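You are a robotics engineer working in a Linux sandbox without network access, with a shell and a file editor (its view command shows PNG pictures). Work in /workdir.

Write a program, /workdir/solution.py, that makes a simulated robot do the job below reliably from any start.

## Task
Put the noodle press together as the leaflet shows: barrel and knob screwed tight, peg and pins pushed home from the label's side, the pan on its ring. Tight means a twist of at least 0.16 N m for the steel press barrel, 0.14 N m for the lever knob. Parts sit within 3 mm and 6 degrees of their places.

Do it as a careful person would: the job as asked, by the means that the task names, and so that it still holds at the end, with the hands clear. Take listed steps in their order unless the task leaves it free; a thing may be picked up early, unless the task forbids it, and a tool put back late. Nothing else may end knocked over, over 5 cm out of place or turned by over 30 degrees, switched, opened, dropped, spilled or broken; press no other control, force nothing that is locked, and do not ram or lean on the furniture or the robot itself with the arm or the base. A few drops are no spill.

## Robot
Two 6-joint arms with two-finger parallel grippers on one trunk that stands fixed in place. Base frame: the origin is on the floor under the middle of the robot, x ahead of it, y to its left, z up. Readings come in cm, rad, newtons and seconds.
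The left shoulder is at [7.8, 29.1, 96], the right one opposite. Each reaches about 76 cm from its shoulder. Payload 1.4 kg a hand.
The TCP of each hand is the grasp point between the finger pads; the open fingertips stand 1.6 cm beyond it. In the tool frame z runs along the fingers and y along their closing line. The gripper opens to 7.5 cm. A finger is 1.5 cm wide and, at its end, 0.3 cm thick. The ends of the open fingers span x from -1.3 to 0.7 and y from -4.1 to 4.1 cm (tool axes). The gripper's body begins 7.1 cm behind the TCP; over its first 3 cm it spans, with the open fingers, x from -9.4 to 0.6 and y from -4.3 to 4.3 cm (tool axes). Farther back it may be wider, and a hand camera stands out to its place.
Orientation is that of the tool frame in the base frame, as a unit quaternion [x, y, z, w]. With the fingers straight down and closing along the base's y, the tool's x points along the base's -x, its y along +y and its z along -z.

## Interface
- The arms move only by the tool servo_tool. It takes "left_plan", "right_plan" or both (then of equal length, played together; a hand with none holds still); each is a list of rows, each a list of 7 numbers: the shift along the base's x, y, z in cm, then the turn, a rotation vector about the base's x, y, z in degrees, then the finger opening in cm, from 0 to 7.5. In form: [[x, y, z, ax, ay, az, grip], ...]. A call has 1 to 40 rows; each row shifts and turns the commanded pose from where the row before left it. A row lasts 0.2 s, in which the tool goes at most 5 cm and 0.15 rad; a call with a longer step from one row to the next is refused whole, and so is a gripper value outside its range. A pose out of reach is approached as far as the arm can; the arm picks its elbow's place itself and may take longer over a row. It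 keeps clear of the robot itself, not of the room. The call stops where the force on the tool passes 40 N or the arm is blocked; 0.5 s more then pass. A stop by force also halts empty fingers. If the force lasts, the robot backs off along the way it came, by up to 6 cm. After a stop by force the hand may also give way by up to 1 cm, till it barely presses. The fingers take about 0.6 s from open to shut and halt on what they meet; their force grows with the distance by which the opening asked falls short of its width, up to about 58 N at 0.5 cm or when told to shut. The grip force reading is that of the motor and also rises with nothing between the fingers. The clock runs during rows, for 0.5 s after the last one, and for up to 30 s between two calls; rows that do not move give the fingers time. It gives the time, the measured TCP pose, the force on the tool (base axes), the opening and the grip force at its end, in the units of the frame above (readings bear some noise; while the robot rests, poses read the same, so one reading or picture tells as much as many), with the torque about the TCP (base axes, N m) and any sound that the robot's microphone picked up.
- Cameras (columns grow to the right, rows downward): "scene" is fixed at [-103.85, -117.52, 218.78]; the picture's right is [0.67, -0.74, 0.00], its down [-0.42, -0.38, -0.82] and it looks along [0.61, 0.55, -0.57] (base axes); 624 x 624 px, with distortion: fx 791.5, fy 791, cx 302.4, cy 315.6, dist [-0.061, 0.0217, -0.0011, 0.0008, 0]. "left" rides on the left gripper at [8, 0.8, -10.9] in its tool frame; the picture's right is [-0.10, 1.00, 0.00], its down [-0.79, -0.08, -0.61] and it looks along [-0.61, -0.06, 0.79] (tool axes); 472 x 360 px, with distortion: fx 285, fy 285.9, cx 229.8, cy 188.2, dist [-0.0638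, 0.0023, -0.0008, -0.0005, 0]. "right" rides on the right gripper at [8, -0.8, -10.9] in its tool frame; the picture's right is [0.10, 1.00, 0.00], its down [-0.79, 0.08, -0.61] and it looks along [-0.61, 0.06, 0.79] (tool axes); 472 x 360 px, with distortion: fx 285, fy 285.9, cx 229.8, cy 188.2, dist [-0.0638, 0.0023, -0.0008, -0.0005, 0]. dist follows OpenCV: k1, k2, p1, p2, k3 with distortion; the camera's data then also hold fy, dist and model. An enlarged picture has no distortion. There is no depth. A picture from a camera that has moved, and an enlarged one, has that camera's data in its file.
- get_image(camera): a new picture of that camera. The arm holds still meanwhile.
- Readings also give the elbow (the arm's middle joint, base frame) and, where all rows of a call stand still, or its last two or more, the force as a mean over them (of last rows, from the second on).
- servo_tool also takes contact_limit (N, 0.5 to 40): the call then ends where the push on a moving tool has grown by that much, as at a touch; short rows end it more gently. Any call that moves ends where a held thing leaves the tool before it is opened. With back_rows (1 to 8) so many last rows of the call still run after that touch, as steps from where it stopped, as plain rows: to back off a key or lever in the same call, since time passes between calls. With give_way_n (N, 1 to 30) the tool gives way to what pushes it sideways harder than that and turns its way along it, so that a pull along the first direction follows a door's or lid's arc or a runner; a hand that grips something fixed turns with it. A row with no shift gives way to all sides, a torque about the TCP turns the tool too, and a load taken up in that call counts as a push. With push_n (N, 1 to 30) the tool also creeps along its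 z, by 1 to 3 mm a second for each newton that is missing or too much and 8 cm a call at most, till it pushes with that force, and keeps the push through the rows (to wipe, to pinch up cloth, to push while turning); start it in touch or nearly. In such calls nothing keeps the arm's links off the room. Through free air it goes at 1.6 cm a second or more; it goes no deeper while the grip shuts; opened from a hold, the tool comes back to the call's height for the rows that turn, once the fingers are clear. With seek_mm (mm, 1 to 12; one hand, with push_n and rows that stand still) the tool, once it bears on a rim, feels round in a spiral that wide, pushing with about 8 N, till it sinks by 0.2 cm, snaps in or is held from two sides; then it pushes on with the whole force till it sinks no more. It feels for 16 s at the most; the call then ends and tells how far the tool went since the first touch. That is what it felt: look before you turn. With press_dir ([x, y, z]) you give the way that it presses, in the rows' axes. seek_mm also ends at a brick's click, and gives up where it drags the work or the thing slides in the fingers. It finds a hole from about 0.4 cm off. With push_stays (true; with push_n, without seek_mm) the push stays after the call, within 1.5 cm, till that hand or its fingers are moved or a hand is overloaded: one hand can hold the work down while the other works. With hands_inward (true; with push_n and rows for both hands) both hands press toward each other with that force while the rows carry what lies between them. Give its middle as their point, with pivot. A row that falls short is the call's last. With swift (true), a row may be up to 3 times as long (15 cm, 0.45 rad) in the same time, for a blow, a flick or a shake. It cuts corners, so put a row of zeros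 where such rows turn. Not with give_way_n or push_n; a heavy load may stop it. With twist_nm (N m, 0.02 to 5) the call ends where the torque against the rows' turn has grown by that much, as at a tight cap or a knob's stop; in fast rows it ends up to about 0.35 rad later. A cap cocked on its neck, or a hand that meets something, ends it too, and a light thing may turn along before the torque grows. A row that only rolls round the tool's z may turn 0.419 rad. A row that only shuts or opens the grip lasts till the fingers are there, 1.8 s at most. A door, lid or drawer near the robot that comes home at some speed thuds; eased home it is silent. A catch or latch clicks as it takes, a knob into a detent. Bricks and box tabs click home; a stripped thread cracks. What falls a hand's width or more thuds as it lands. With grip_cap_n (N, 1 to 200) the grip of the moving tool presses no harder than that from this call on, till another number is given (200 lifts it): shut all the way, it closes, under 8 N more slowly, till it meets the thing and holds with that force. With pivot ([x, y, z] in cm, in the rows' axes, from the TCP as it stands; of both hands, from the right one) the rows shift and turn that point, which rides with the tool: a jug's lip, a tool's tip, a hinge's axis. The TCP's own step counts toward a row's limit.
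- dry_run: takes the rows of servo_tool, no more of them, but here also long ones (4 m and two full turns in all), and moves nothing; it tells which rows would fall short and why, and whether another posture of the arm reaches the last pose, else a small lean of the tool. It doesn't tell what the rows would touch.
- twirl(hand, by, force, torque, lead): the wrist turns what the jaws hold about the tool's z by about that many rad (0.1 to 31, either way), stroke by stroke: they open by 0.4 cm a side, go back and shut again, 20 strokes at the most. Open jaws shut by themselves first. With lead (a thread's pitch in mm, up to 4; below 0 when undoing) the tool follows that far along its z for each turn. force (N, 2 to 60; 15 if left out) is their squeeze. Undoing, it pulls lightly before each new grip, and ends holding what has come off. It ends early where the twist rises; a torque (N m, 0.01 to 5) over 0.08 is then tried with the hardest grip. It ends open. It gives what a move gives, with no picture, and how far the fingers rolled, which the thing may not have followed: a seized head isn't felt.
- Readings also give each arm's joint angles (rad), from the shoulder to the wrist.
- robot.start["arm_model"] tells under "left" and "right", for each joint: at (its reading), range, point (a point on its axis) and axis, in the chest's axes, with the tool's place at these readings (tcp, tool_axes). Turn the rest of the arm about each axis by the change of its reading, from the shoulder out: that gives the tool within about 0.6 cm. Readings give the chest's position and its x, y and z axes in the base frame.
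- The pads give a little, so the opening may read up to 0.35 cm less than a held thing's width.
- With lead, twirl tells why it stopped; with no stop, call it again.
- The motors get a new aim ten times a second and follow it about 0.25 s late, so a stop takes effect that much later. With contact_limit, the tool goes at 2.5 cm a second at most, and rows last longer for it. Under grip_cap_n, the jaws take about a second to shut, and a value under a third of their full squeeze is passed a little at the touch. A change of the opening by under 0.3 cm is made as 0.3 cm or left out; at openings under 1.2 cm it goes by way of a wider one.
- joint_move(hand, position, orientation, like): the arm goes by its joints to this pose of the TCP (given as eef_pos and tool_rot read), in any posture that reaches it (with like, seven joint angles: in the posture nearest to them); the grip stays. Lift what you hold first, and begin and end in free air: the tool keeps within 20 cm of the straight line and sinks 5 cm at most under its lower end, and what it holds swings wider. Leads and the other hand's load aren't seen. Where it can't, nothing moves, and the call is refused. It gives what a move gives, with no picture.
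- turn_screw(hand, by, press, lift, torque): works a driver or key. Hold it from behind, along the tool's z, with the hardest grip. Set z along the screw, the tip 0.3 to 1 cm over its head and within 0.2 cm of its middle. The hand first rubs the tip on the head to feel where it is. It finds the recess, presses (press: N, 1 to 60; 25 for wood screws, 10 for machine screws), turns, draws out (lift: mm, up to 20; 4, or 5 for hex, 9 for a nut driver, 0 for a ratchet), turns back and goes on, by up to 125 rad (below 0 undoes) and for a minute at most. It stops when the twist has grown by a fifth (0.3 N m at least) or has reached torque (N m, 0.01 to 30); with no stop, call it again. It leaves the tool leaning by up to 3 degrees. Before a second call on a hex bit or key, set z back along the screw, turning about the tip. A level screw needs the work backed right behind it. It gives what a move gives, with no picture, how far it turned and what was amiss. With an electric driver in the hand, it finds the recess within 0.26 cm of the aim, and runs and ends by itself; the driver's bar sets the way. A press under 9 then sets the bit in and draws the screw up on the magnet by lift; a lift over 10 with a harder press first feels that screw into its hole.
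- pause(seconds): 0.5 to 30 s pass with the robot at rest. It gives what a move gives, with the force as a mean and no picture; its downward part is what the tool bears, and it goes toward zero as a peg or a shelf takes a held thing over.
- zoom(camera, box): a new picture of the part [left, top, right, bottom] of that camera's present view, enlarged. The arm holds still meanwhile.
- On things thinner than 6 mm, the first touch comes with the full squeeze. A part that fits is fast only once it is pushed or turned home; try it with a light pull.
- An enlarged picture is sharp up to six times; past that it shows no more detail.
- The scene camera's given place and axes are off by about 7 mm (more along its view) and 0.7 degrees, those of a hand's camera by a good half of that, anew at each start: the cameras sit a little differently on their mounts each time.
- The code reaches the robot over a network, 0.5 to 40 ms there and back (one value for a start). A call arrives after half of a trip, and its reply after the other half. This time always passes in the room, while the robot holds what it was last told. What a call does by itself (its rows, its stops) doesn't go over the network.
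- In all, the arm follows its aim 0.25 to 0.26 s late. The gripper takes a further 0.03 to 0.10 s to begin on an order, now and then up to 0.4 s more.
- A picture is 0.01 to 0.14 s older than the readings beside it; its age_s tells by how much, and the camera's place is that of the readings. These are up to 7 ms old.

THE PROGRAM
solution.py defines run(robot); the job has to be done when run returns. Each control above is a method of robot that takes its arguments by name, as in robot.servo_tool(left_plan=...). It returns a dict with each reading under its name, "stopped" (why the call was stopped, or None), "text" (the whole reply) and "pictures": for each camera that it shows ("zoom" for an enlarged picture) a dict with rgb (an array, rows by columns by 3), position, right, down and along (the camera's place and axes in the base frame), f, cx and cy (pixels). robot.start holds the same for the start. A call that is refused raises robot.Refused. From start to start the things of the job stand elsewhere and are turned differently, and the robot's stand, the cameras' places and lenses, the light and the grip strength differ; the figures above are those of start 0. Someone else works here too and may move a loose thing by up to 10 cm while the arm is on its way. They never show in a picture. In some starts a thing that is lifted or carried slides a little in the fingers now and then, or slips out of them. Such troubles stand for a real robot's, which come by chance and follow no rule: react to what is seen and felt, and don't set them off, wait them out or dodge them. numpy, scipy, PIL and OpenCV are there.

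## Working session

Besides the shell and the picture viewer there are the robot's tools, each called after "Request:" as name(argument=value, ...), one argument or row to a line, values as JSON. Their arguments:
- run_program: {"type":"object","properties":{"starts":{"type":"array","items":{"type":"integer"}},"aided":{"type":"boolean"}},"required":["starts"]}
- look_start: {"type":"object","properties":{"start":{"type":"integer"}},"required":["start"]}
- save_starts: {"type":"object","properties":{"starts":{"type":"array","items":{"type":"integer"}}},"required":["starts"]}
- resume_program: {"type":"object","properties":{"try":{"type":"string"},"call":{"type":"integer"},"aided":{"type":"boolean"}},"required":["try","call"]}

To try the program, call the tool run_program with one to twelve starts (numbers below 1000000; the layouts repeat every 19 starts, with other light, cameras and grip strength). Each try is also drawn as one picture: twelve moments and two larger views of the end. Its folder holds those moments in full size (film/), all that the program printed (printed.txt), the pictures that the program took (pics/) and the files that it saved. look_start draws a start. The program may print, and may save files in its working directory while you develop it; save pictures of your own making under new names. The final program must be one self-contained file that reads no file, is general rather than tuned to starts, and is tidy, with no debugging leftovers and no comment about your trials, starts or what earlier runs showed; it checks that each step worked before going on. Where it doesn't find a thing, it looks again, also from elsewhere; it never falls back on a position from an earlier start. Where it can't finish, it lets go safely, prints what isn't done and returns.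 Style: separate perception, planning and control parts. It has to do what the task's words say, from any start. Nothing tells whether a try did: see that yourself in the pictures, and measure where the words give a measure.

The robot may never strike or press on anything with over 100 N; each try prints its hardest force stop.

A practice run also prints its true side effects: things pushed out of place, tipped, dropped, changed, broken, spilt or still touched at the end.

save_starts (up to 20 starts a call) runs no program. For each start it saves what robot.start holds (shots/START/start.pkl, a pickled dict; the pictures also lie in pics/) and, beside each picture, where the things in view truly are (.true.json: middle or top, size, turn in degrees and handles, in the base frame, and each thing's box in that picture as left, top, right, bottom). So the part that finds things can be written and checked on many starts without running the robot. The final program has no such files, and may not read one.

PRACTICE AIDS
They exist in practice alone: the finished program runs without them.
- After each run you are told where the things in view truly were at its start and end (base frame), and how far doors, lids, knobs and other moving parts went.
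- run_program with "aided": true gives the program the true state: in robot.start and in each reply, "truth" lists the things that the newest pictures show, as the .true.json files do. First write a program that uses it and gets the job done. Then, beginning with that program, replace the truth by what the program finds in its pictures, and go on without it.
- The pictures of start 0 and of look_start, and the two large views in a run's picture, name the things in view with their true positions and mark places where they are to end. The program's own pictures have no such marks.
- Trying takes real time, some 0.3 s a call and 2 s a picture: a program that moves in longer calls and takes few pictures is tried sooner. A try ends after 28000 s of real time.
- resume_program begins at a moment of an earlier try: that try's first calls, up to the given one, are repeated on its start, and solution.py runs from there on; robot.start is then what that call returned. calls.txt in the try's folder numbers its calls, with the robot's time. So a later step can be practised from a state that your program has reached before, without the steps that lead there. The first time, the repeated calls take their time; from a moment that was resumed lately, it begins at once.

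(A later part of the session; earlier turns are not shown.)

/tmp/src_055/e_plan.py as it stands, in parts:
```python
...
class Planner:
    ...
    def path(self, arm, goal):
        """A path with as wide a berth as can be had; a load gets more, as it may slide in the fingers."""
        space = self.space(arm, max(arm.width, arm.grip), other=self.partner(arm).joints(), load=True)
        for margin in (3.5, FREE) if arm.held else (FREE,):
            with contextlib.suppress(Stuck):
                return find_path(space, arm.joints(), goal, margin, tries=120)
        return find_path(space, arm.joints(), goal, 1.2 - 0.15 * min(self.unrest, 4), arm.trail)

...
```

View /tmp/v.png

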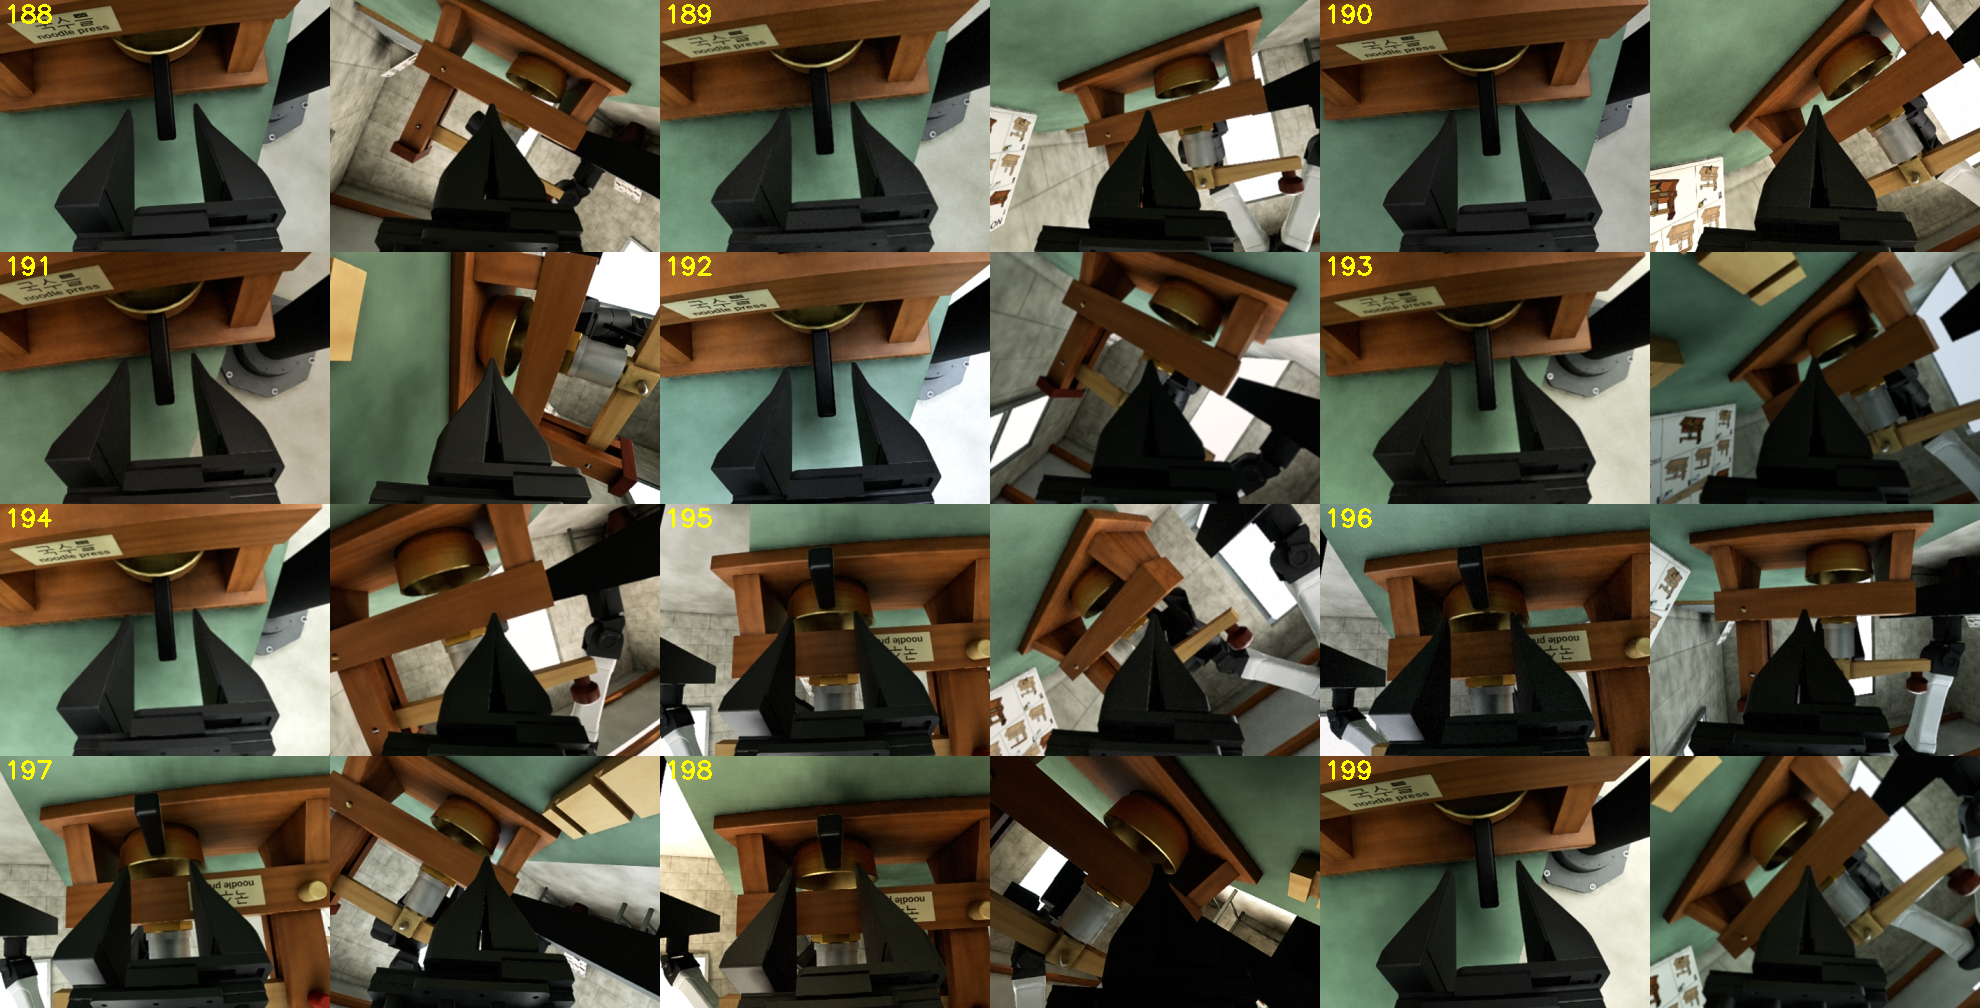

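View /workdir/runs/055_start189/film.png

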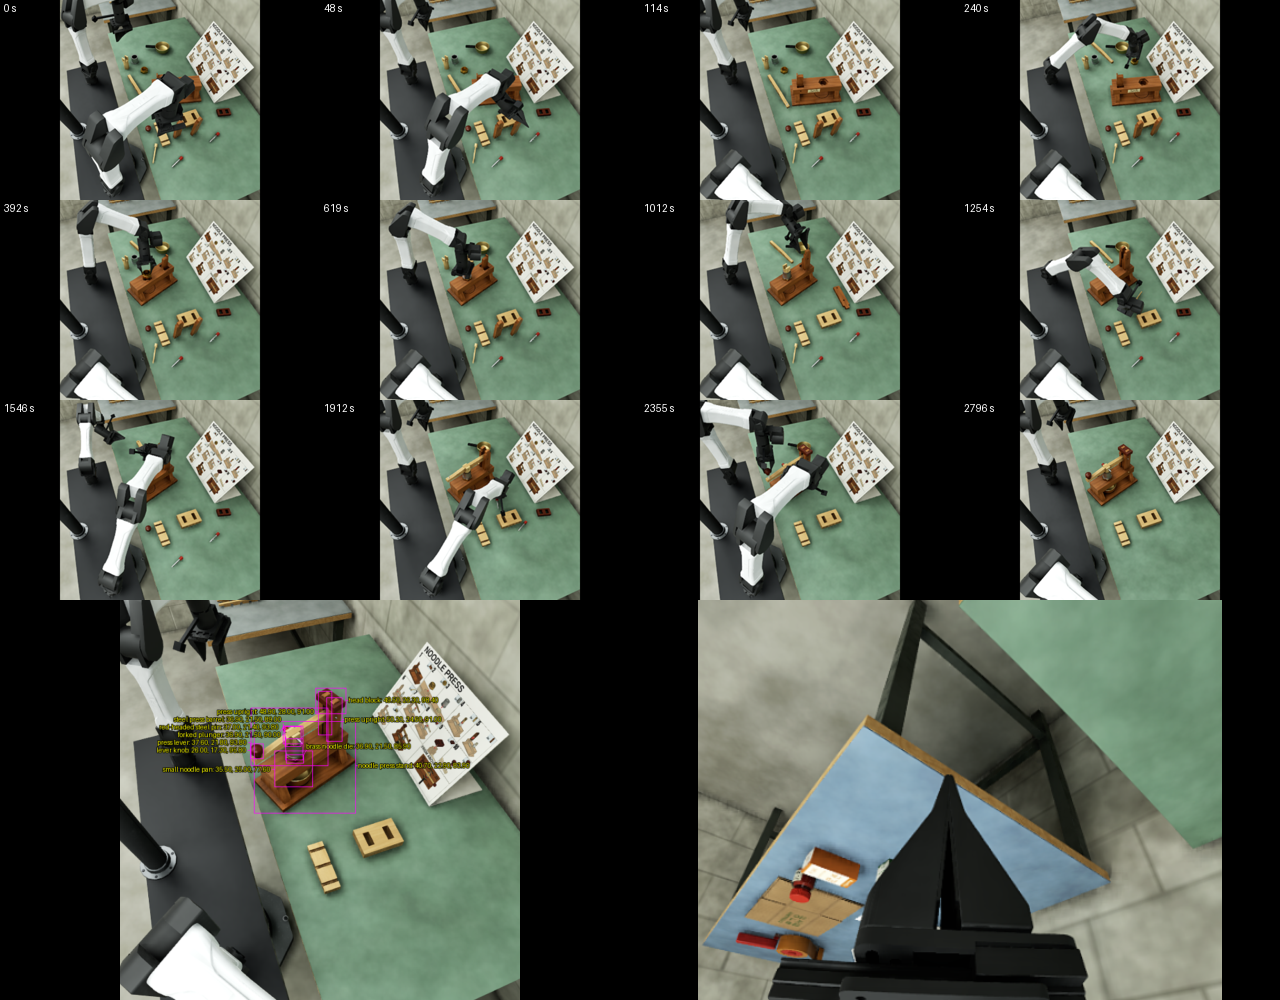

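```bash
cd /workdir && ls runs/055_start188/film; head -c 1500 runs/055_start188/calls.txt; echo; tail -5 runs/055_start188/calls.txt | cut -c1-400; ls runs/055_start188/pics | tail -30; cat dev/pics.py
```

```text
00_0s.png
01_51s.png
02_94s.png
03_208s.png
04_333s.png
05_473s.png
06_743s.png
07_975s.png
08_1201s.png
09_1481s.png
10_1733s.png
11_2061s.png
1 3.0 s servo_tool
2 4.5 s servo_tool
3 8.4 s servo_tool
4 8.4 s get_image
5 10.8 s servo_tool
6 10.8 s get_image
7 13.1 s servo_tool
8 13.1 s get_image
9 15.3 s servo_tool
10 15.3 s get_image
11 20.8 s servo_tool
12 20.8 s get_image
13 23.1 s servo_tool
14 23.1 s get_image
15 25.2 s servo_tool
16 25.9 s joint_move
17 25.9 s get_image
18 28.9 s servo_tool
19 28.9 s get_image
20 31.2 s servo_tool
21 31.2 s get_image
22 36.2 s servo_tool
23 37.5 s servo_tool
24 42.0 s servo_tool
25 42.1 s get_image
26 44.2 s servo_tool
27 44.2 s get_image
28 46.4 s servo_tool
29 46.4 s get_image
30 48.7 s servo_tool
31 48.7 s get_image
32 51.3 s servo_tool
33 51.3 s get_image
34 54.6 s servo_tool
35 55.3 s joint_move
36 55.4 s get_image
37 58.1 s servo_tool
38 58.1 s get_image
39 64.4 s servo_tool
40 64.5 s get_image
41 67.0 s servo_tool
42 67.0 s get_image
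43 75.8 s servo_tool
44 76.5 s joint_move
45 76.5 s get_image
46 83.3 s servo_tool
47 83.3 s get_image
48 89.1 s servo_tool
49 89.1 s get_image
50 93.7 s servo_tool
51 94.4 s joint_move
52 94.4 s get_image
53 102.3 s servo_tool
54 102.3 s get_image
55 105.8 s servo_tool
56 105.8 s get_image
57 111.4 s servo_tool
58 112.1 s joint_move
59 118.7 s servo_tool
60 118.7 s get_image
61 123.3 s servo_tool
62 124.0 s joint_move
63 124.0 s get_image
64 129.8 s servo_tool
65 129.8 s get_image
66 136.4 s servo_tool
67 136.5 s get_image
68 140.5 s servo_tool
69 141.2 s joint_move
70 141.2 s get_image
71 147.0 s servo_tool
72 147.0 s get_image
73 177.4 s 
1146 2049.8 s zoom
1147 2049.8 s zoom
1148 2054.4 s servo_tool
1149 2060.4 s servo_tool
1150 2061.1 s joint_move
895_right.json
895_right.png
896_zoom.json
896_zoom.png
897_zoom.json
897_zoom.png
899_right.json
899_right.png
907_right.json
907_right.png
913_right.json
913_right.png
918_left.json
918_left.png
928_left.json
928_left.png
929_right.json
929_right.png
930_zoom.json
930_zoom.png
931_zoom.json
931_zoom.png
936_left.json
936_left.png
937_right.json
937_right.png
938_zoom.json
938_zoom.png
939_zoom.json
939_zoom.png
"""python3 dev/pics.py RUN call... -> /tmp/v.png"""
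import sys,glob,os,cv2,numpy as np
d='/workdir/runs/'+sys.argv[1]
calls=[int(l.split()[0]) for l in open(d+'/calls.txt') if l.split()[-1] in('get_image','zoom')]
fs=sorted((f for f in glob.glob(d+'/pics/*.png') if int(os.path.basename(f).split('_')[0])>0),key=lambda f:int(os.path.basename(f).split('_')[0]))
assert len(fs)==len(calls),(len(fs),len(calls))
m=dict(zip(calls,fs)); ims=[cv2.resize(cv2.imread(m[int(c)]),(472,360)) for c in sys.argv[2:]]
n=2 if len(ims) in(2,4) else min(len(ims),3); ims+=[0*ims[0]]*(-len(ims)%n)
cv2.imwrite('/tmp/v.png',np.vstack([np.hstack(ims[i:i+n]) for i in range(0,len(ims),n)]))
```

```bash
cd /workdir && for d in runs/055_*; do echo "$d $(grep -c -i thud $d/calls.txt) $(grep -c -i 'left the\|leaves\|slip' $d/calls.txt) $(grep -c -i 'stop' $d/calls.txt)"; done; grep -n "def tighten" -A48 solution.py
```

```text
runs/055_start188 0 0 0
runs/055_start189 0 0 0
runs/055_start190 0 0 0
runs/055_start191 0 0 0
runs/055_start192 0 0 0
runs/055_start193 0 0 0
runs/055_start194 0 0 0
runs/055_start195 0 0 0
runs/055_start196 0 0 0
runs/055_start197 0 0 0
runs/055_start198 0 0 0
runs/055_start199 0 0 0
```

```bash
cd /workdir && cat > /tmp/last.py <<'E'
import glob,cv2,numpy as np
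ims=[]
for d in sorted(glob.glob('/workdir/runs/055_start*')):
    f=sorted(glob.glob(d+'/film/*.png'))[-1]
    im=cv2.imread(f); h=im.shape[0]
    im=cv2.resize(im[int(.08*h):int(.78*h),int(.2*h):int(.9*h)],(480,480),interpolation=cv2.INTER_CUBIC)
    cv2.putText(im,d.split('start')[1],(4,22),0,.8,(0,255,255),2); ims.append(im)
cv2.imwrite('/tmp/v.png',np.vstack([np.hstack(ims[i:i+4]) for i in range(0,12,4)]))
E
python3 /tmp/last.py; grep -n "0\.38\|TIGHT" solution.py; cat dev/contact.py
```

```text
2301:TIGHT = 0.38
2933:                if arm.torque[2] > TIGHT:
2942:                if arm.torque[2] < 0.6 * TIGHT:
2945:            return arm.torque[2] > TIGHT or rolled() < on - 0.15
"""python3 dev/contact.py RUN first last every [cols] -> /tmp/v.png : contact sheet of get_image pictures"""
import sys,glob,os,cv2,numpy as np
d='/workdir/runs/'+sys.argv[1]; a,b,e=map(int,sys.argv[2:5]); n=int(sys.argv[5]) if len(sys.argv)>5 else 8
L=[l.split() for l in open(d+'/calls.txt') if l.split()[-1] in('get_image','zoom')]
fs=sorted((f for f in glob.glob(d+'/pics/*.png') if int(os.path.basename(f).split('_')[0])>0),key=lambda f:int(os.path.basename(f).split('_')[0]))
P=[(l,f) for l,f in zip(L,fs) if a<=int(l[0])<=b and l[-1]=='get_image'][::e]
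w=1600//n; ims=[]
for l,f in P:
    im=cv2.resize(cv2.imread(f),(w,w*360//472),interpolation=cv2.INTER_AREA); cv2.putText(im,l[0]+f.split('_')[-1][0],(2,12),0,.45,(0,255,255),1); ims.append(im)
ims+=[0*ims[0]]*(-len(ims)%n)
cv2.imwrite('/tmp/v.png',np.vstack([np.hstack(ims[i:i+n]) for i in range(0,len(ims),n)])); print(len(P))
```

View /tmp/v.png

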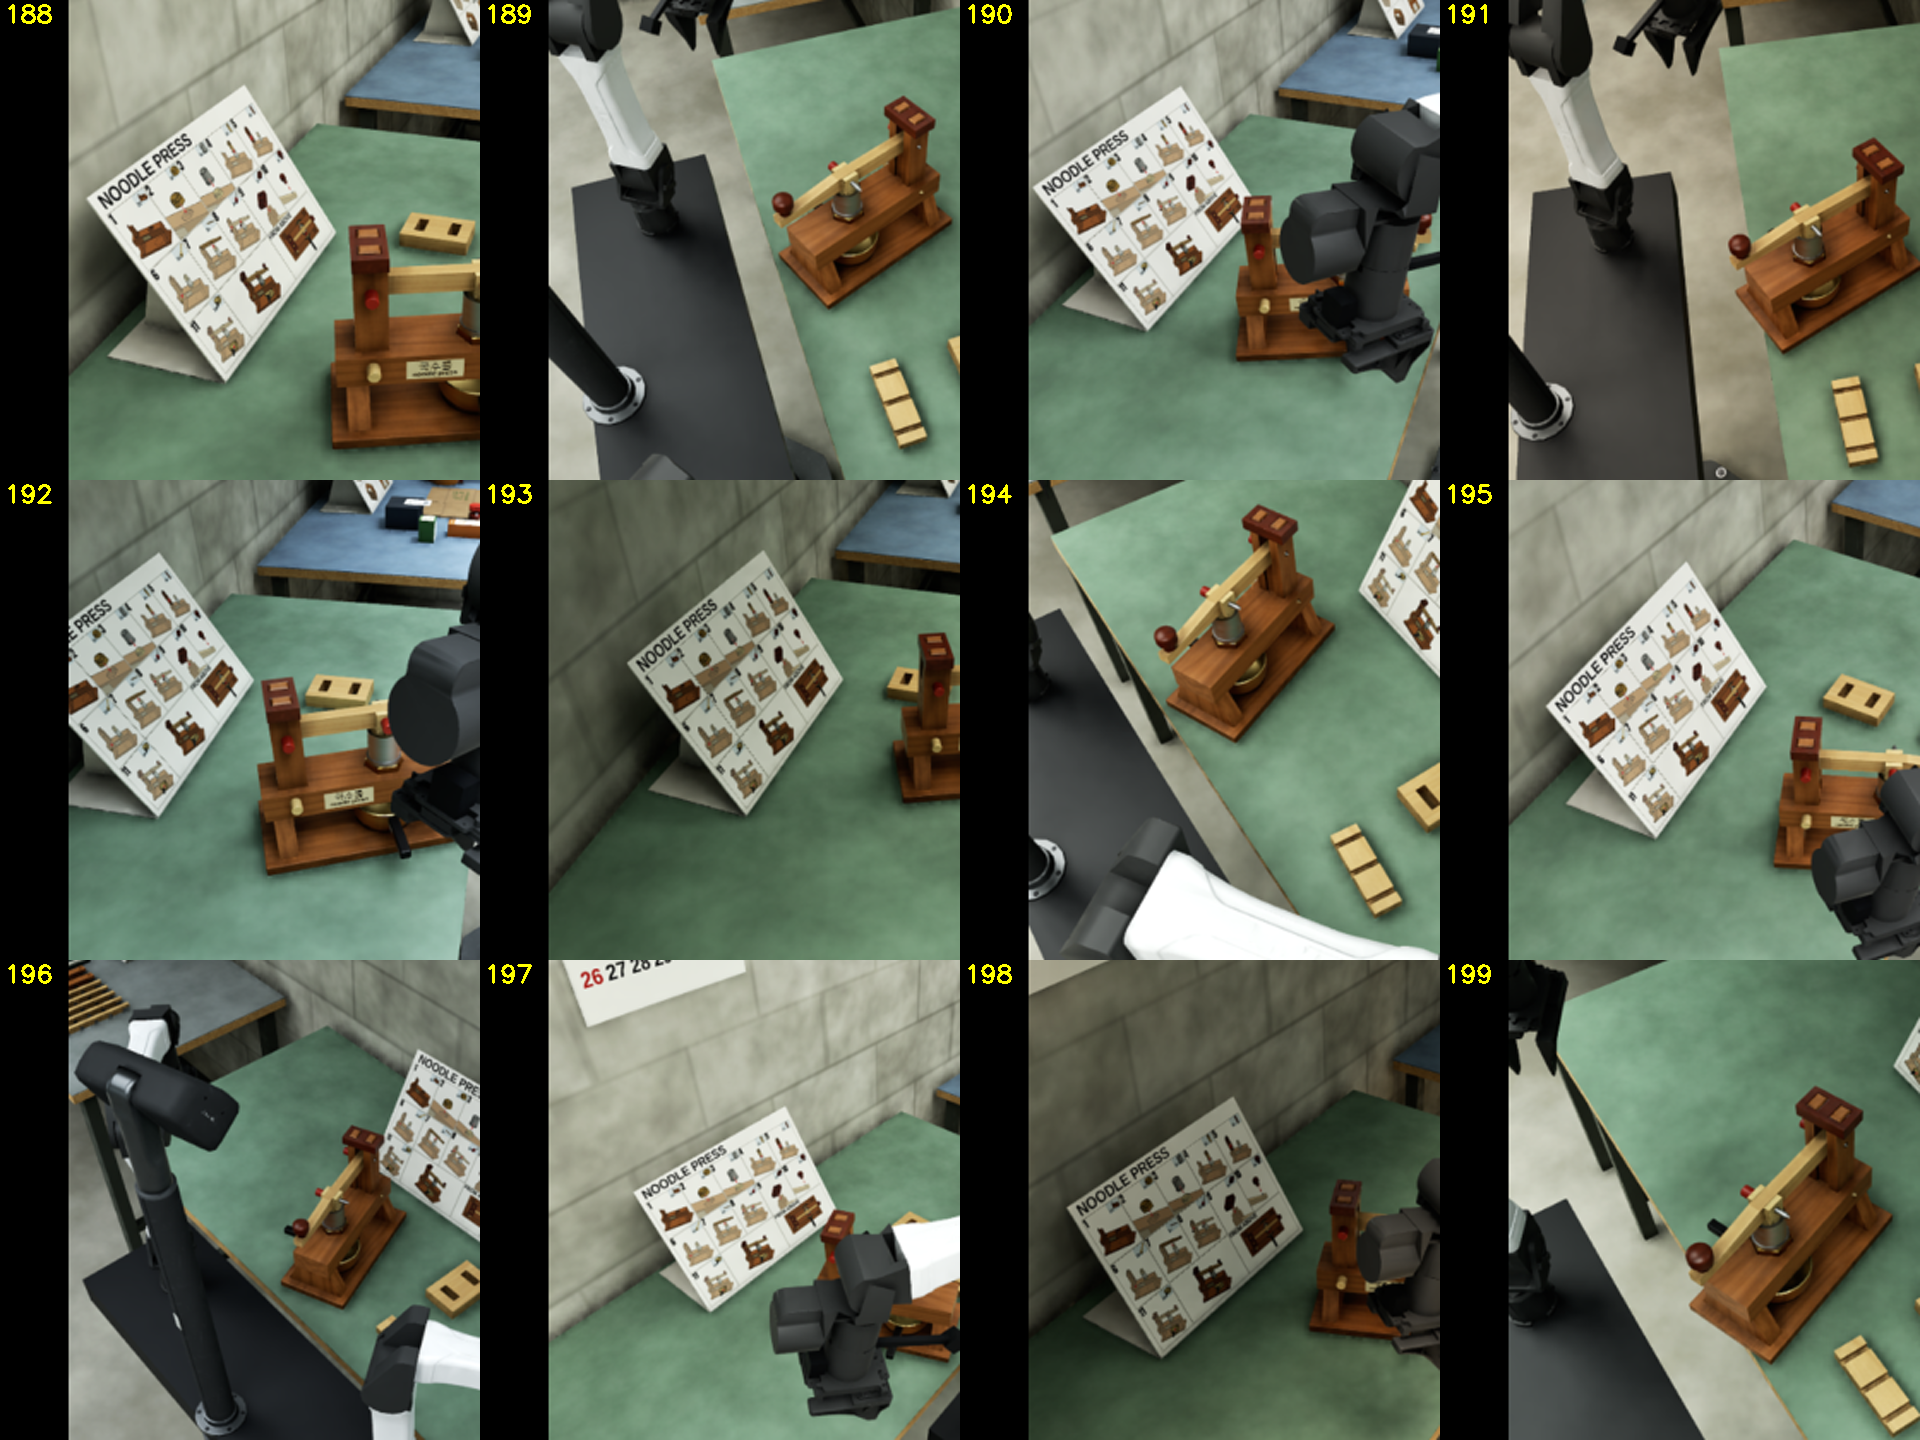

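```bash
cd /workdir && cat > /tmp/last2.py <<'E'
import glob,cv2,numpy as np,os,sys
rows=[]
for s in sys.argv[1:]:
    d='/workdir/runs/055_start'+s
    fs=sorted((f for f in glob.glob(d+'/pics/*.png')),key=lambda f:int(os.path.basename(f).split('_')[0]))
    fs=fs[-75:]
    def red(f):
        im=cv2.imread(f).astype(int); return ((im[...,2]>im[...,1]*2.6+14)&(im[...,0]>im[...,1]*.7)).mean()
    top=sorted(sorted(range(len(fs)),key=lambda i:-red(fs[i]))[:14])[::2]
    ims=[]
    for i in top:
        im=cv2.resize(cv2.imread(fs[i]),(260,200),interpolation=cv2.INTER_AREA); im=(255*(im/255.)**.7).astype(np.uint8)
        cv2.putText(im,s+' '+os.path.basename(fs[i])[:-4],(3,14),0,.5,(0,255,255),1); ims.append(im)
    rows.append(np.hstack(ims))
cv2.imwrite('/tmp/v.png',np.vstack(rows))
E
python3 /tmp/last2.py 188 189 190 191 192 197 198
```

```text
(no output)
```

View /tmp/v.png

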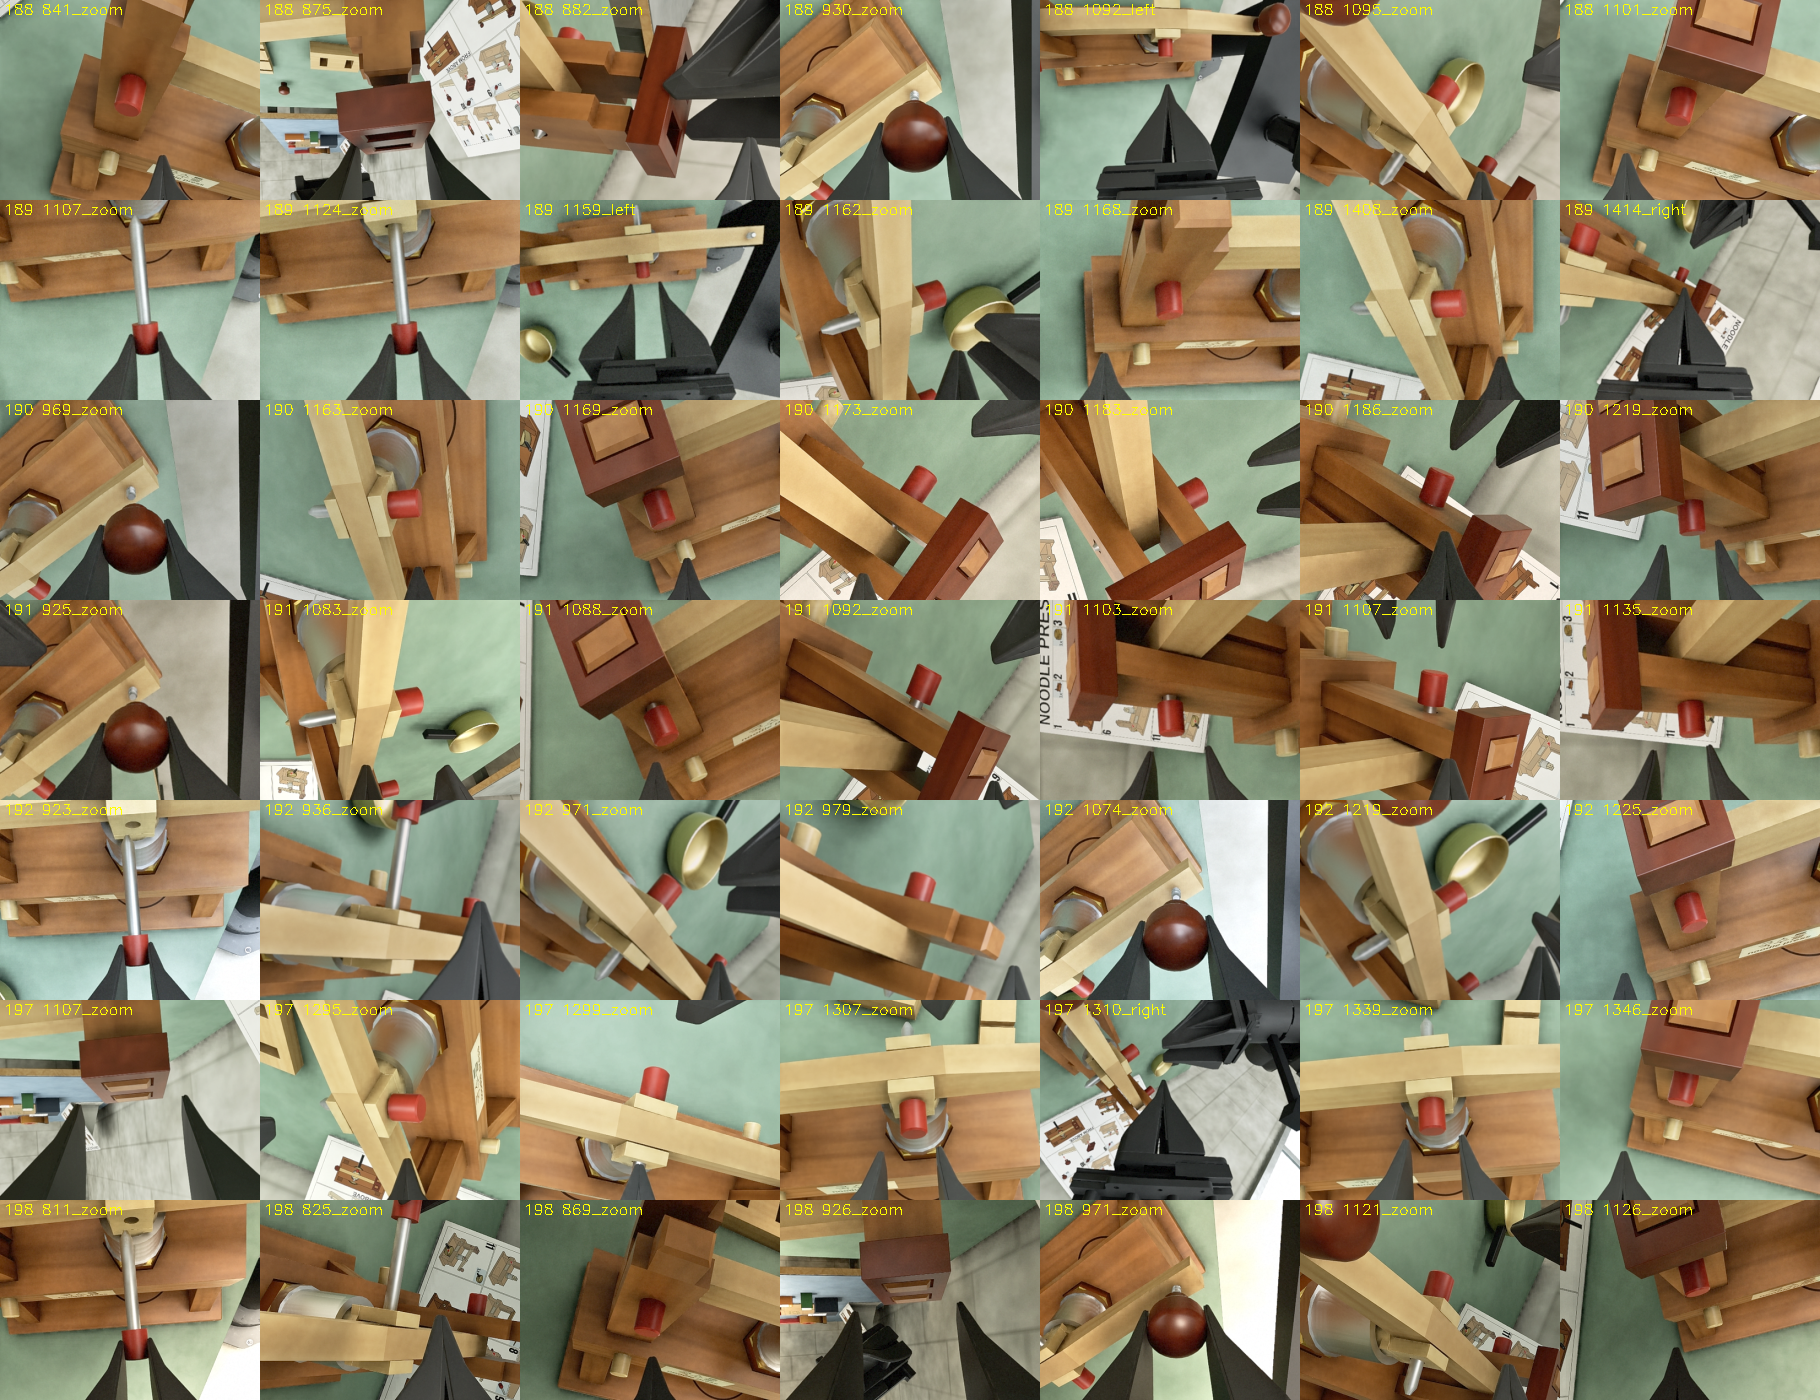

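```bash
cd /workdir && sed -n 2290,2700p solution.py
```

```text
                if self.play({arm: np.linspace(arm.aim, arm.rest_aim(), count)[1:] for arm, count in counts.items()}):
                    break
        for arm in arms:
            arm.pressing = np.zeros(6)


# ======================================================================================
# The job
# ======================================================================================

WEIGHTS = {"die": 2.2, "barrel": 2.2, "pan": 1.5, "upright": 0.6, "lever": 0.6, "plunger": 0.5}
TIGHT = 0.38
GRIPPED = ("peg", "pin", "plunger")
FAINT = ("peg", "pin", "barrel")
# Ever firmer stirs on a rim: the push and the sway (N), and how near to its line (cm) the tip has to be.
STIRS = ((0.7, 1.2, 0.35), (4.0, 1.2, 0.13), (2.5, 2.8, 0.3), (7.0, 3.2, 0.15))
PLAY = {"upright": spread6(0.03, (0.6, 0.6, 0.5)), "plunger": spread6(0.04, (0.3, 0.3, 2.5)),
        "lever": spread6((0.15, 0.06, 0.04), (0.5, 0.2, 0.4))}
SEATED_SPREAD = {"peg": spread6((0.05, 0.8, 0.05), 0.5), "pin": spread6((0.08, 0.8, 0.08), 0.8),
                 "pan": spread6((0.3, 0.3, 0.02), (0.1, 0.1, 3))}


class Job:
    def __init__(self, robot):
        self.rig, self.room = Rig(robot), Room()
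        self.arms = self.rig.arms
        self.planner = Planner(self.room, self.arms)
        self.done, self.attempt, self.trouble = set(), 0, None
        self.sights, self.focus, self.fast = [], None, False

    # ---- moving about

    def go(self, arm, q):
        """Travel to some joint angles; the other arm makes way if it has to and carries nothing."""
        other = self.rig.other(arm)
        if not arm.held and arm.width > arm.grip + 0.5:
            wanted, arm.grip = arm.grip, arm.width
            if not self.planner.can_shut(arm, wanted):
                self.park(arm)
            self.rig.set_grip(arm, wanted)
        try:
            corners = self.planner.path(arm, q)
        except Stuck:
            if other.held or is_parked(other):
                raise
            self.rig.travel(other, self.planner.path(other, PARKED))
            corners = self.planner.path(arm, q)
        self.rig.travel(arm, corners)

    def park(self, arm):
        if not is_parked(arm):
            self.go(arm, parking(arm))

    def rise(self, arm, alone=False):
        """Bring the hand above all that may stand on the bench; the other arm makes way if it has to."""
        tool, lid, other = arm.tool(), Space(arm, self.room.unknown(), None, arm.width), self.rig.other(arm)
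        if lid.gaps(arm.joints()) > 1.0:
            return
        known = self.planner.space(arm, arm.width, other=other.joints(), load=True, unseen=False)
        q = arm.joints() + self.planner.random.normal(size=(3000, 6)) * (0.15, 0.4, 0.4, 0.5, 0.3, 0.3)
        q = q[known.room(q) > 0.1]
        q = q[np.minimum(lid.gaps(q), known.gaps(q)) > 1.5]
        costs = norm((arm.calibration.forward(q) - tool)[:, :2, 3]) + 4 * norm(q - arm.joints())
        for goal in q[np.argsort(costs)[:40]]:
            gaps = known.gaps(straight(arm.joints(), goal))
            if gaps.min() > min(gaps[0] - 0.1, FREE):
                return self.rig.travel(arm, [arm.joints(), goal])
        try:
            corners = find_path(known, arm.joints(), q[costs.argmin()] if len(q) else parking(arm), trail=arm.trail)
        except Stuck:
            if alone or is_parked(other):
                raise
            self.rise(other, alone=True)
            self.park(other)
            return self.rise(arm, alone=True)
        self.rig.travel(arm, corners)

    def begin_way(self, arm, way):
        """Go to the first pose of a way, with the other arm clear of all of it."""
        other, q = self.rig.other(arm), arm.calibration.inverse(way)
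        if np.isnan(q).any():
            raise Stuck("out of the %s arm's reach" % arm.hand)
        space = self.planner.space(arm, 7.5, self.room.bodies, other.joints(), load=True)
        if space.gaps(q, bench=False).min() < 2.0:
            self.park(other)
        self.go(arm, q[0])

    # ---- looking

    def survey(self, count, area=REACH_AREA):
        """Pictures of an area of the bench, taken from above all that may stand on it."""
        pictures = []
        for arm in self.arms.values():
            points = area[SIDE[arm.hand] * (area[:, 1] - 14) > -10 - 20 * (len(area) < 500)]
            if len(points) and not arm.held:
                self.park(self.rig.other(arm))
                arm.grip = 0.0
                for q in self.planner.survey(arm, at_height(points[::len(points) // 250 + 1], BENCH), count):
                    self.go(arm, q)
                    pictures.append(self.rig.picture(arm.hand))
        return pictures

    def study_stand(self, pose, count=6):
        """Pictures of the stand from many postures of each arm."""
        pictures = []
        for arm in list(self.arms.values())[::-1]:
            self.park(self.rig.other(arm))
            shun = []
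            for along in np.resize([-5.0, 0.0, 5.0], count):
                self.go(arm, self.planner.view(arm, apply(pose, [(along, 0, 10)]), (22, 45), shun[-2:], lowest=25, roam=True))
                pictures.append(self.rig.picture(arm.hand))
                shun.append(pictures[-1].pose()[:3, 2])
        return pictures

    def study_part(self, body):
        """Pictures and close-ups of a part from up to three sides, to tell how it lies."""
        arm = min(self.arms.values(), key=lambda a: norm(arm_base(a.hand) - body.middle()) + 100 * bool(a.held))
        pictures, near = [], 14 + body.shape.radius
        while len(pictures) < 6:
            shun = [p.pose()[:3, 2] for p in pictures[::2]]
            try:
                self.go(arm, self.planner.view(arm, body.middle()[None], (near, near + 22), shun, [body], lowest=30))
            except Halted:
                raise
            except Stuck:
                break
            pictures.append(self.rig.picture(arm.hand))
            pictures.append(self.rig.close_up(pictures[-1], body.middle(), 12 + 2 * body.shape.radius))
        return pictures

    def take_stock(self):
        """Calibrate the arms on the stand, then find the bench and all things on it."""
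        room = self.room
        for _ in range(3):
            overview = self.survey(9)
            guesses = rough_stands(overview)
            if not guesses:
                continue
            closer = self.study_stand(guesses[0])
            stand, agreement = calibrate(closer, rough_stands(closer) + guesses)
            if agreement.min() > 0.4 and agreement.mean() > 0.58:
                break
        else:
            raise Stuck("the stand can't be made out")
        if any(m.count > 100 and m.quality < 0.3 for m in adjust(closer + overview, [stand])):
            overview = self.survey(9)
        pictures = closer + overview
        room.stand, room.bodies = stand, [stand]
        room.map_bench(Finder(pictures, [stand]).bench())
        room.seek(pictures, upset=False)
        adjust(pictures, room.bodies)

    def search(self):
        """Look for missing things: first around their last places, then all over the bench."""
        room = self.room
        for count in (3, 4, 9, 9):
            if not room.missing or room.stand is None:
                return
            for arm in self.arms.values():
                self.rise(arm)
            area, places = REACH_AREA, [place[:2] for kind in room.missing for place in room.last_seen.get(kind, [])]
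            if places and count < 9:
                area = area[norm(area[:, None] - places).min(1) < 5 * count]
            pictures = self.survey(count, area)
            room.check(pictures)
            room.follow(pictures)
            for body in room.seek(pictures, upset=True):
                if body.kind not in FIXTURES:
                    closer = self.study_part(body)
                    room.lose(body)
                    room.seek(closer + pictures, upset=True)
                if body.kind not in room.missing:
                    room.last_seen.pop(body.kind, None)
        if "stand" in room.missing:
            raise Stuck("can't find the stand")
        room.missing = []

    def refind(self, body, pictures, spread=0.6, angle=4.0):
        """Fit a thing on the bench anew; tells how far it was off, in cm."""
        before, fits = body.pose(), []
        for widen in (1, 2.5, 4):
            stand_on_bench(body, before, on_top(spread * widen, angle * widen, lean=0.5))
            quality, count = fit(pictures, [body], self.room.bodies)[body]
            fits.append((quality * (count > 25) - 0.025 * (widen - 1), body.pose()))
            if fits[-1][0] > 0.6:
                break
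        quality, pose = max(fits, key=lambda f: f[0])
        off = norm(apply(pose, body.shape.skin) - apply(before, body.shape.skin)).max()
        stand_on_bench(body, pose, on_top(spread, angle))
        paint, _, counts = colour_agreement(pictures, body, self.room.bodies)
        needed = (0.42 if body.kind in FAINT else 0.5) - 0.012 * self.attempt + 0.25 * (paint < 0.12 and sum(counts) > 150)
        if off > 2.5 or quality < needed:
            stand_on_bench(body, before, on_top(spread, angle))
            self.room.lose(body)
        self.room.check(pictures)
        if self.room.missing:
            raise Stuck("the %s is not where it was" % self.room.missing[0])
        return off

    # ---- taking and putting down

    def close_on(self, transfer):
        """From before a thing, go in and shut the fingers on it.

        A hand that stays high may rest a finger on the bench or a neighbour, so it goes on with a narrower opening."""
        arm, body = transfer.arm, transfer.body
        tool, before = body.pose() @ transfer.grasp, arm.grip
        self.rig.glide(arm, backed(tool, 2.5))
        if arm.grip < transfer.width + 1.9:
            self.rig.settle(arm, backed(tool, 2.5), within=0.2, angle=2.0, axis=tool[:3, 2], along=0.5, tries=3)
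        in_free_air = arm.bias, arm.friction
        self.rig.glide(arm, tool, pace=0.8)
        is_blocked = pose_error(arm.tool(), tool)[:3] @ tool[:3, 2] > 1.1
        while arm.grip and not is_blocked:
            self.rig.settle(arm, tool, within=0.16, angle=2.0, along=0.13, tries=3)
            arm.bias, arm.friction = in_free_air
            self.rig.relax(arm)
            stays_high = (arm.tool() - tool)[2, 3] > 0.22 and arm.grip > transfer.width + 1.2
            self.rig.set_grip(arm, transfer.width + 0.8 if stays_high else 0.0)
        if is_blocked or not max(transfer.width - 0.55, 0.3 * transfer.width) < arm.width < transfer.width + 0.3:
            self.rig.set_grip(arm, before)
            self.rig.glide(arm, backed(tool, 5.0))
            raise Stuck("missed the " + body.kind)

    def grip(self, transfer):
        arm, body = transfer.arm, transfer.body
        arm.grip = self.planner.best_opening(transfer)
        needed = min(self.planner.clearance(transfer, arm.grip) - 0.3, 0.4)
        self.begin_way(arm, bench_ways(body.pose() @ transfer.grasp)[:3])
        if self.refind(body, [self.rig.picture(arm.hand)]) > 1.5 or not self.planner.clearance(transfer, arm.grip) > needed:
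            raise Stuck("the %s has moved" % body.kind)
        try:
            self.close_on(transfer)
        except Stuck:
            self.room.lose(body)
            raise

    def take_up(self, transfer):
        arm, body = transfer.arm, transfer.body
        off = untwist(inv(arm.tool()) @ body.pose() @ transfer.grasp) * ALONG_PADS
        body.put(twist(off), HELD_SPREAD, inv(transfer.grasp), arm)
        arm.held, arm.weight, arm.held_width = body, WEIGHTS.get(body.kind, 0.2), transfer.width

    def pick(self, transfer):
        self.grip(transfer)
        self.take_up(transfer)
        self.rig.glide(transfer.arm, moved(transfer.arm.tool(), 3.5 * Z), pace=0.9)

    def check_hold(self, arm, pictures):
        """See how the part sits in the fingers; tells how far it has slid, in cm."""
        body = arm.held
        before = body.local()
        fit_held(pictures, body, self.room.bodies)
        slid = norm(apply(body.local(), body.shape.skin) - apply(before, body.shape.skin)).max()
        return slid

    def let_go(self, arm, room=2.2, back=5.5):
        arm.held = None
        self.rig.relax(arm)
        self.rig.set_grip(arm, min(arm.width + room, 7.5))
        self.rig.glide(arm, backed(arm.tool(), back))

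    def put_down(self, arm, spot):
        body, planned = arm.held, spot @ inv(arm.held.local())
        self.begin_way(arm, bench_ways(planned)[::-1])
        self.check_hold(arm, [self.rig.picture(arm.hand)])
        tool, foot = self.planner.setting_down(arm, spot, planned), apply(body.local(), np.zeros(3))
        self.rig.glide(arm, moved(tool, 0.6 * Z))
        self.rig.settle(arm, moved(tool, 0.6 * Z), foot, within=0.4, angle=0.8, along=0.2, tries=3)
        self.rig.glide(arm, moved(arm.tool(), (tool[2, 3] - arm.tool()[2, 3] - 0.25) * Z), pace=0.3, free=False)
        stand_on_bench(body, moved(spot, (body.middle() - apply(spot, body.shape.middle)) * (1, 1, 0)), on_top(0.3, 3))
        self.let_go(arm)
        self.refind(body, [self.rig.picture(arm.hand)])

    def put_away(self, arm):
        """Lay down what a hand holds on a side that it rests on, or else just as it hangs from the fingers."""
        body = arm.held
        if body is None:
            return
        body.rest = body.rest @ min(SYMMETRY[body.kind], key=lambda like: (body.local() @ like)[2, 2])
        hanging = turn(X, np.pi) @ body.local()
        lift = max(-apply(hanging, body.shape.skin)[:, 2].min(), 2.0)
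        for rest in rest_poses(body.kind) + [moved(hanging, lift * Z)]:
            transfer = self.planner.relay(body, rest, self.next_step(body), place_of(self.room.stand.pose())[None])
            if transfer:
                return self.put_down(arm, transfer.spot)
        raise Stuck("no place for the " + body.kind)

    def hand_over(self, give, take):
        """Right an upset part by passing it from one hand to the other."""
        giver, taker, body = give.arm, take.arm, give.body
        self.pick(give)
        self.park(taker)
        self.go(giver, giver.calibration.inverse(give.spot @ give.grasp))
        self.check_hold(giver, [self.rig.picture(giver.hand)])
        taker.grip = opening(take.width)
        self.go(taker, taker.calibration.inverse(backed(body.pose() @ take.grasp, 5.5)))
        if self.check_hold(giver, [self.rig.picture(hand) for hand in HANDS]) < 1.2:
            self.close_on(take)
            self.take_up(take)
            self.let_go(giver, 1.2)
        holder = body.carrier
        self.park(self.rig.other(holder))
        self.put_away(holder)

    def next_step(self, body):
        return next(s for s in STEPS if s.kind == body.kind and s.name not in self.room.seated)

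    def pull_nearer(self, body, arm, way, touch):
        arm.grip = 0.0
        self.begin_way(arm, way)
        before = body.middle()
        if self.refind(body, [self.rig.picture(arm.hand)]) > 1.5:
            raise Stuck("the %s has moved" % body.kind)
        way = moved(way, body.middle() - before)
        pull = (way[3] - way[1])[:3, 3]
        self.rig.glide(arm, moved(way[1], 0.6 * Z), pace=0.8)
        self.rig.settle(arm, moved(way[1], 0.6 * Z), touch, within=0.25, angle=3.0, along=0.3, tries=3)
        for tool, force in ((way[1], -3.5 * Z), (way[3], -3.5 * Z + 1.5 * unit(pull))):
            self.rig.press({arm: (self.rig.line(arm, [moved(tool, -0.2 * Z)], 0.6), arm.wrench(force, touch))})
        stand_on_bench(body, moved(body.pose(), pull), on_top(1.0, 10))
        self.rig.relax(arm)
        self.rig.glide(arm, moved(arm.tool(), 4 * Z))
        self.refind(body, [self.rig.picture(arm.hand)], 1.0, 10)

    def relay(self, body, keep_out, waiting=()):
        """Put a part elsewhere on the bench, upright if it can be; else move one that hems it in, or pull it nearer."""
        rests = rest_poses(body.kind)[:1] + halfway_poses(body.kind, body.pose())
        for leeway in (0.0, 0.35, 0.7):
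            for rest in rests:
                transfer = self.planner.relay(body, rest, self.next_step(body), keep_out, waiting, leeway)
                if transfer:
                    self.pick(transfer)
                    return self.put_down(transfer.arm, transfer.spot)
                transfers = rest is rests[0] and body.is_upset() and self.planner.handover(body, leeway)
                if transfers:
                    return self.hand_over(*transfers)
            if leeway:
                blockers = [b for give in (leeway - 0.35, leeway) for b in self.planner.blockers(body, give) if b not in waiting]
                if blockers:
                    return self.relay(blockers[0], keep_out, (*waiting, body))
                slide = self.planner.slide(body)
                if slide:
                    return self.pull_nearer(body, *slide)
        raise Stuck("no way to take the " + body.kind)

    # ---- moving the stand

    def drag(self, transfer, places):
        """Slide the stand by its post, stretch by stretch, with a look after each."""
        arm, stand = transfer.arm, self.room.stand
        self.grip(transfer)
        grasp = inv(stand.pose()) @ arm.tool()
        for stretch in np.array_split(places[1:], len(places) // 7 + 1) + [places[-1:]]:
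            try:
                path = self.rig.line(arm, bench_poses(stretch) @ grasp, pace=1.5)
                tools = arm.calibration.forward(np.vstack([arm.joints(), path]))
                self.rig.press({arm: (path, sliding_wrenches(tools @ inv(grasp), tools[:, :3, 3])[1:])})
            except Stuck:
                break
            finally:
                stand_on_bench(stand, on_bench(*place_of(arm.tool() @ inv(grasp))), on_top(0.7, 4, lean=1.0))
            quality, _ = fit([self.rig.picture(arm.hand)], [stand], self.room.bodies)[stand]
            place = place_of(stand.pose())
            stand_on_bench(stand, on_bench(*place), on_top(0.7, 4))
            grasp = inv(stand.pose()) @ arm.tool()
            if (quality < 0.35 or norm((place - stretch[-1])[:2]) + 15 * abs(wrap(place[2] - stretch[-1][2])) > 4
                    or norm(grasp[:3, 3] - transfer.grasp[:3, 3]) > 0.9 or arm.width > transfer.width + 0.35):
                break
        self.let_go(arm)
        self.refind(stand, [self.rig.picture(arm.hand)])

    def place_stand(self):
        for _ in range(20):
            if self.planner.stand_is_placed():
                return
            places, blocking = self.planner.stand_route()
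            blocking = blocking or self.planner.shadowed()
            strokes = not blocking and self.planner.strokes(places, first_only=True)
            if strokes:
                self.drag(*strokes[0])
            else:
                self.relay(blocking[0] if blocking else self.planner.nearest_to_post(places), places)

    # ---- putting a part into the press

    def fetch(self, step):
        """Take up a step's part in a grasp that serves at the press, from a better place if need be."""
        self.place_stand()
        for leeway in (0.0, 0.0, 0.5, 0.5, 0.5):
            bodies = [b for b in self.room.loose() if b.kind == step.kind]
            if not bodies:
                self.room.missing.append(step.kind)
                raise Stuck("can't find the " + step.kind)
            transfers = [t for t in (self.planner.direct(b, step, leeway) for b in bodies) if t]
            if transfers:
                transfer = min(transfers, key=lambda t: t.cost)
                self.pick(transfer)
                return transfer.arm
            self.relay(bodies[self.planner.random.integers(len(bodies))], place_of(self.room.stand.pose())[None])
        raise Stuck("no grasp of the %s reaches the press" % step.kind)

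    def inward(self, step):
        return self.room.stand.pose()[:3, :3] @ step.inward

    def guidance(self, step):
        """How far the parts that guide a step stand off their places, where its part meets them."""
        tip = apply(step.way[1], step.tip)
        guides = [self.room.seated[name] for name in step.guides]
        offset = sum((apply(b.pivot @ twist(b.error.value) @ inv(b.pivot), tip) - tip for b in guides), np.zeros(3))
        return offset / max(len(guides), 1)
```

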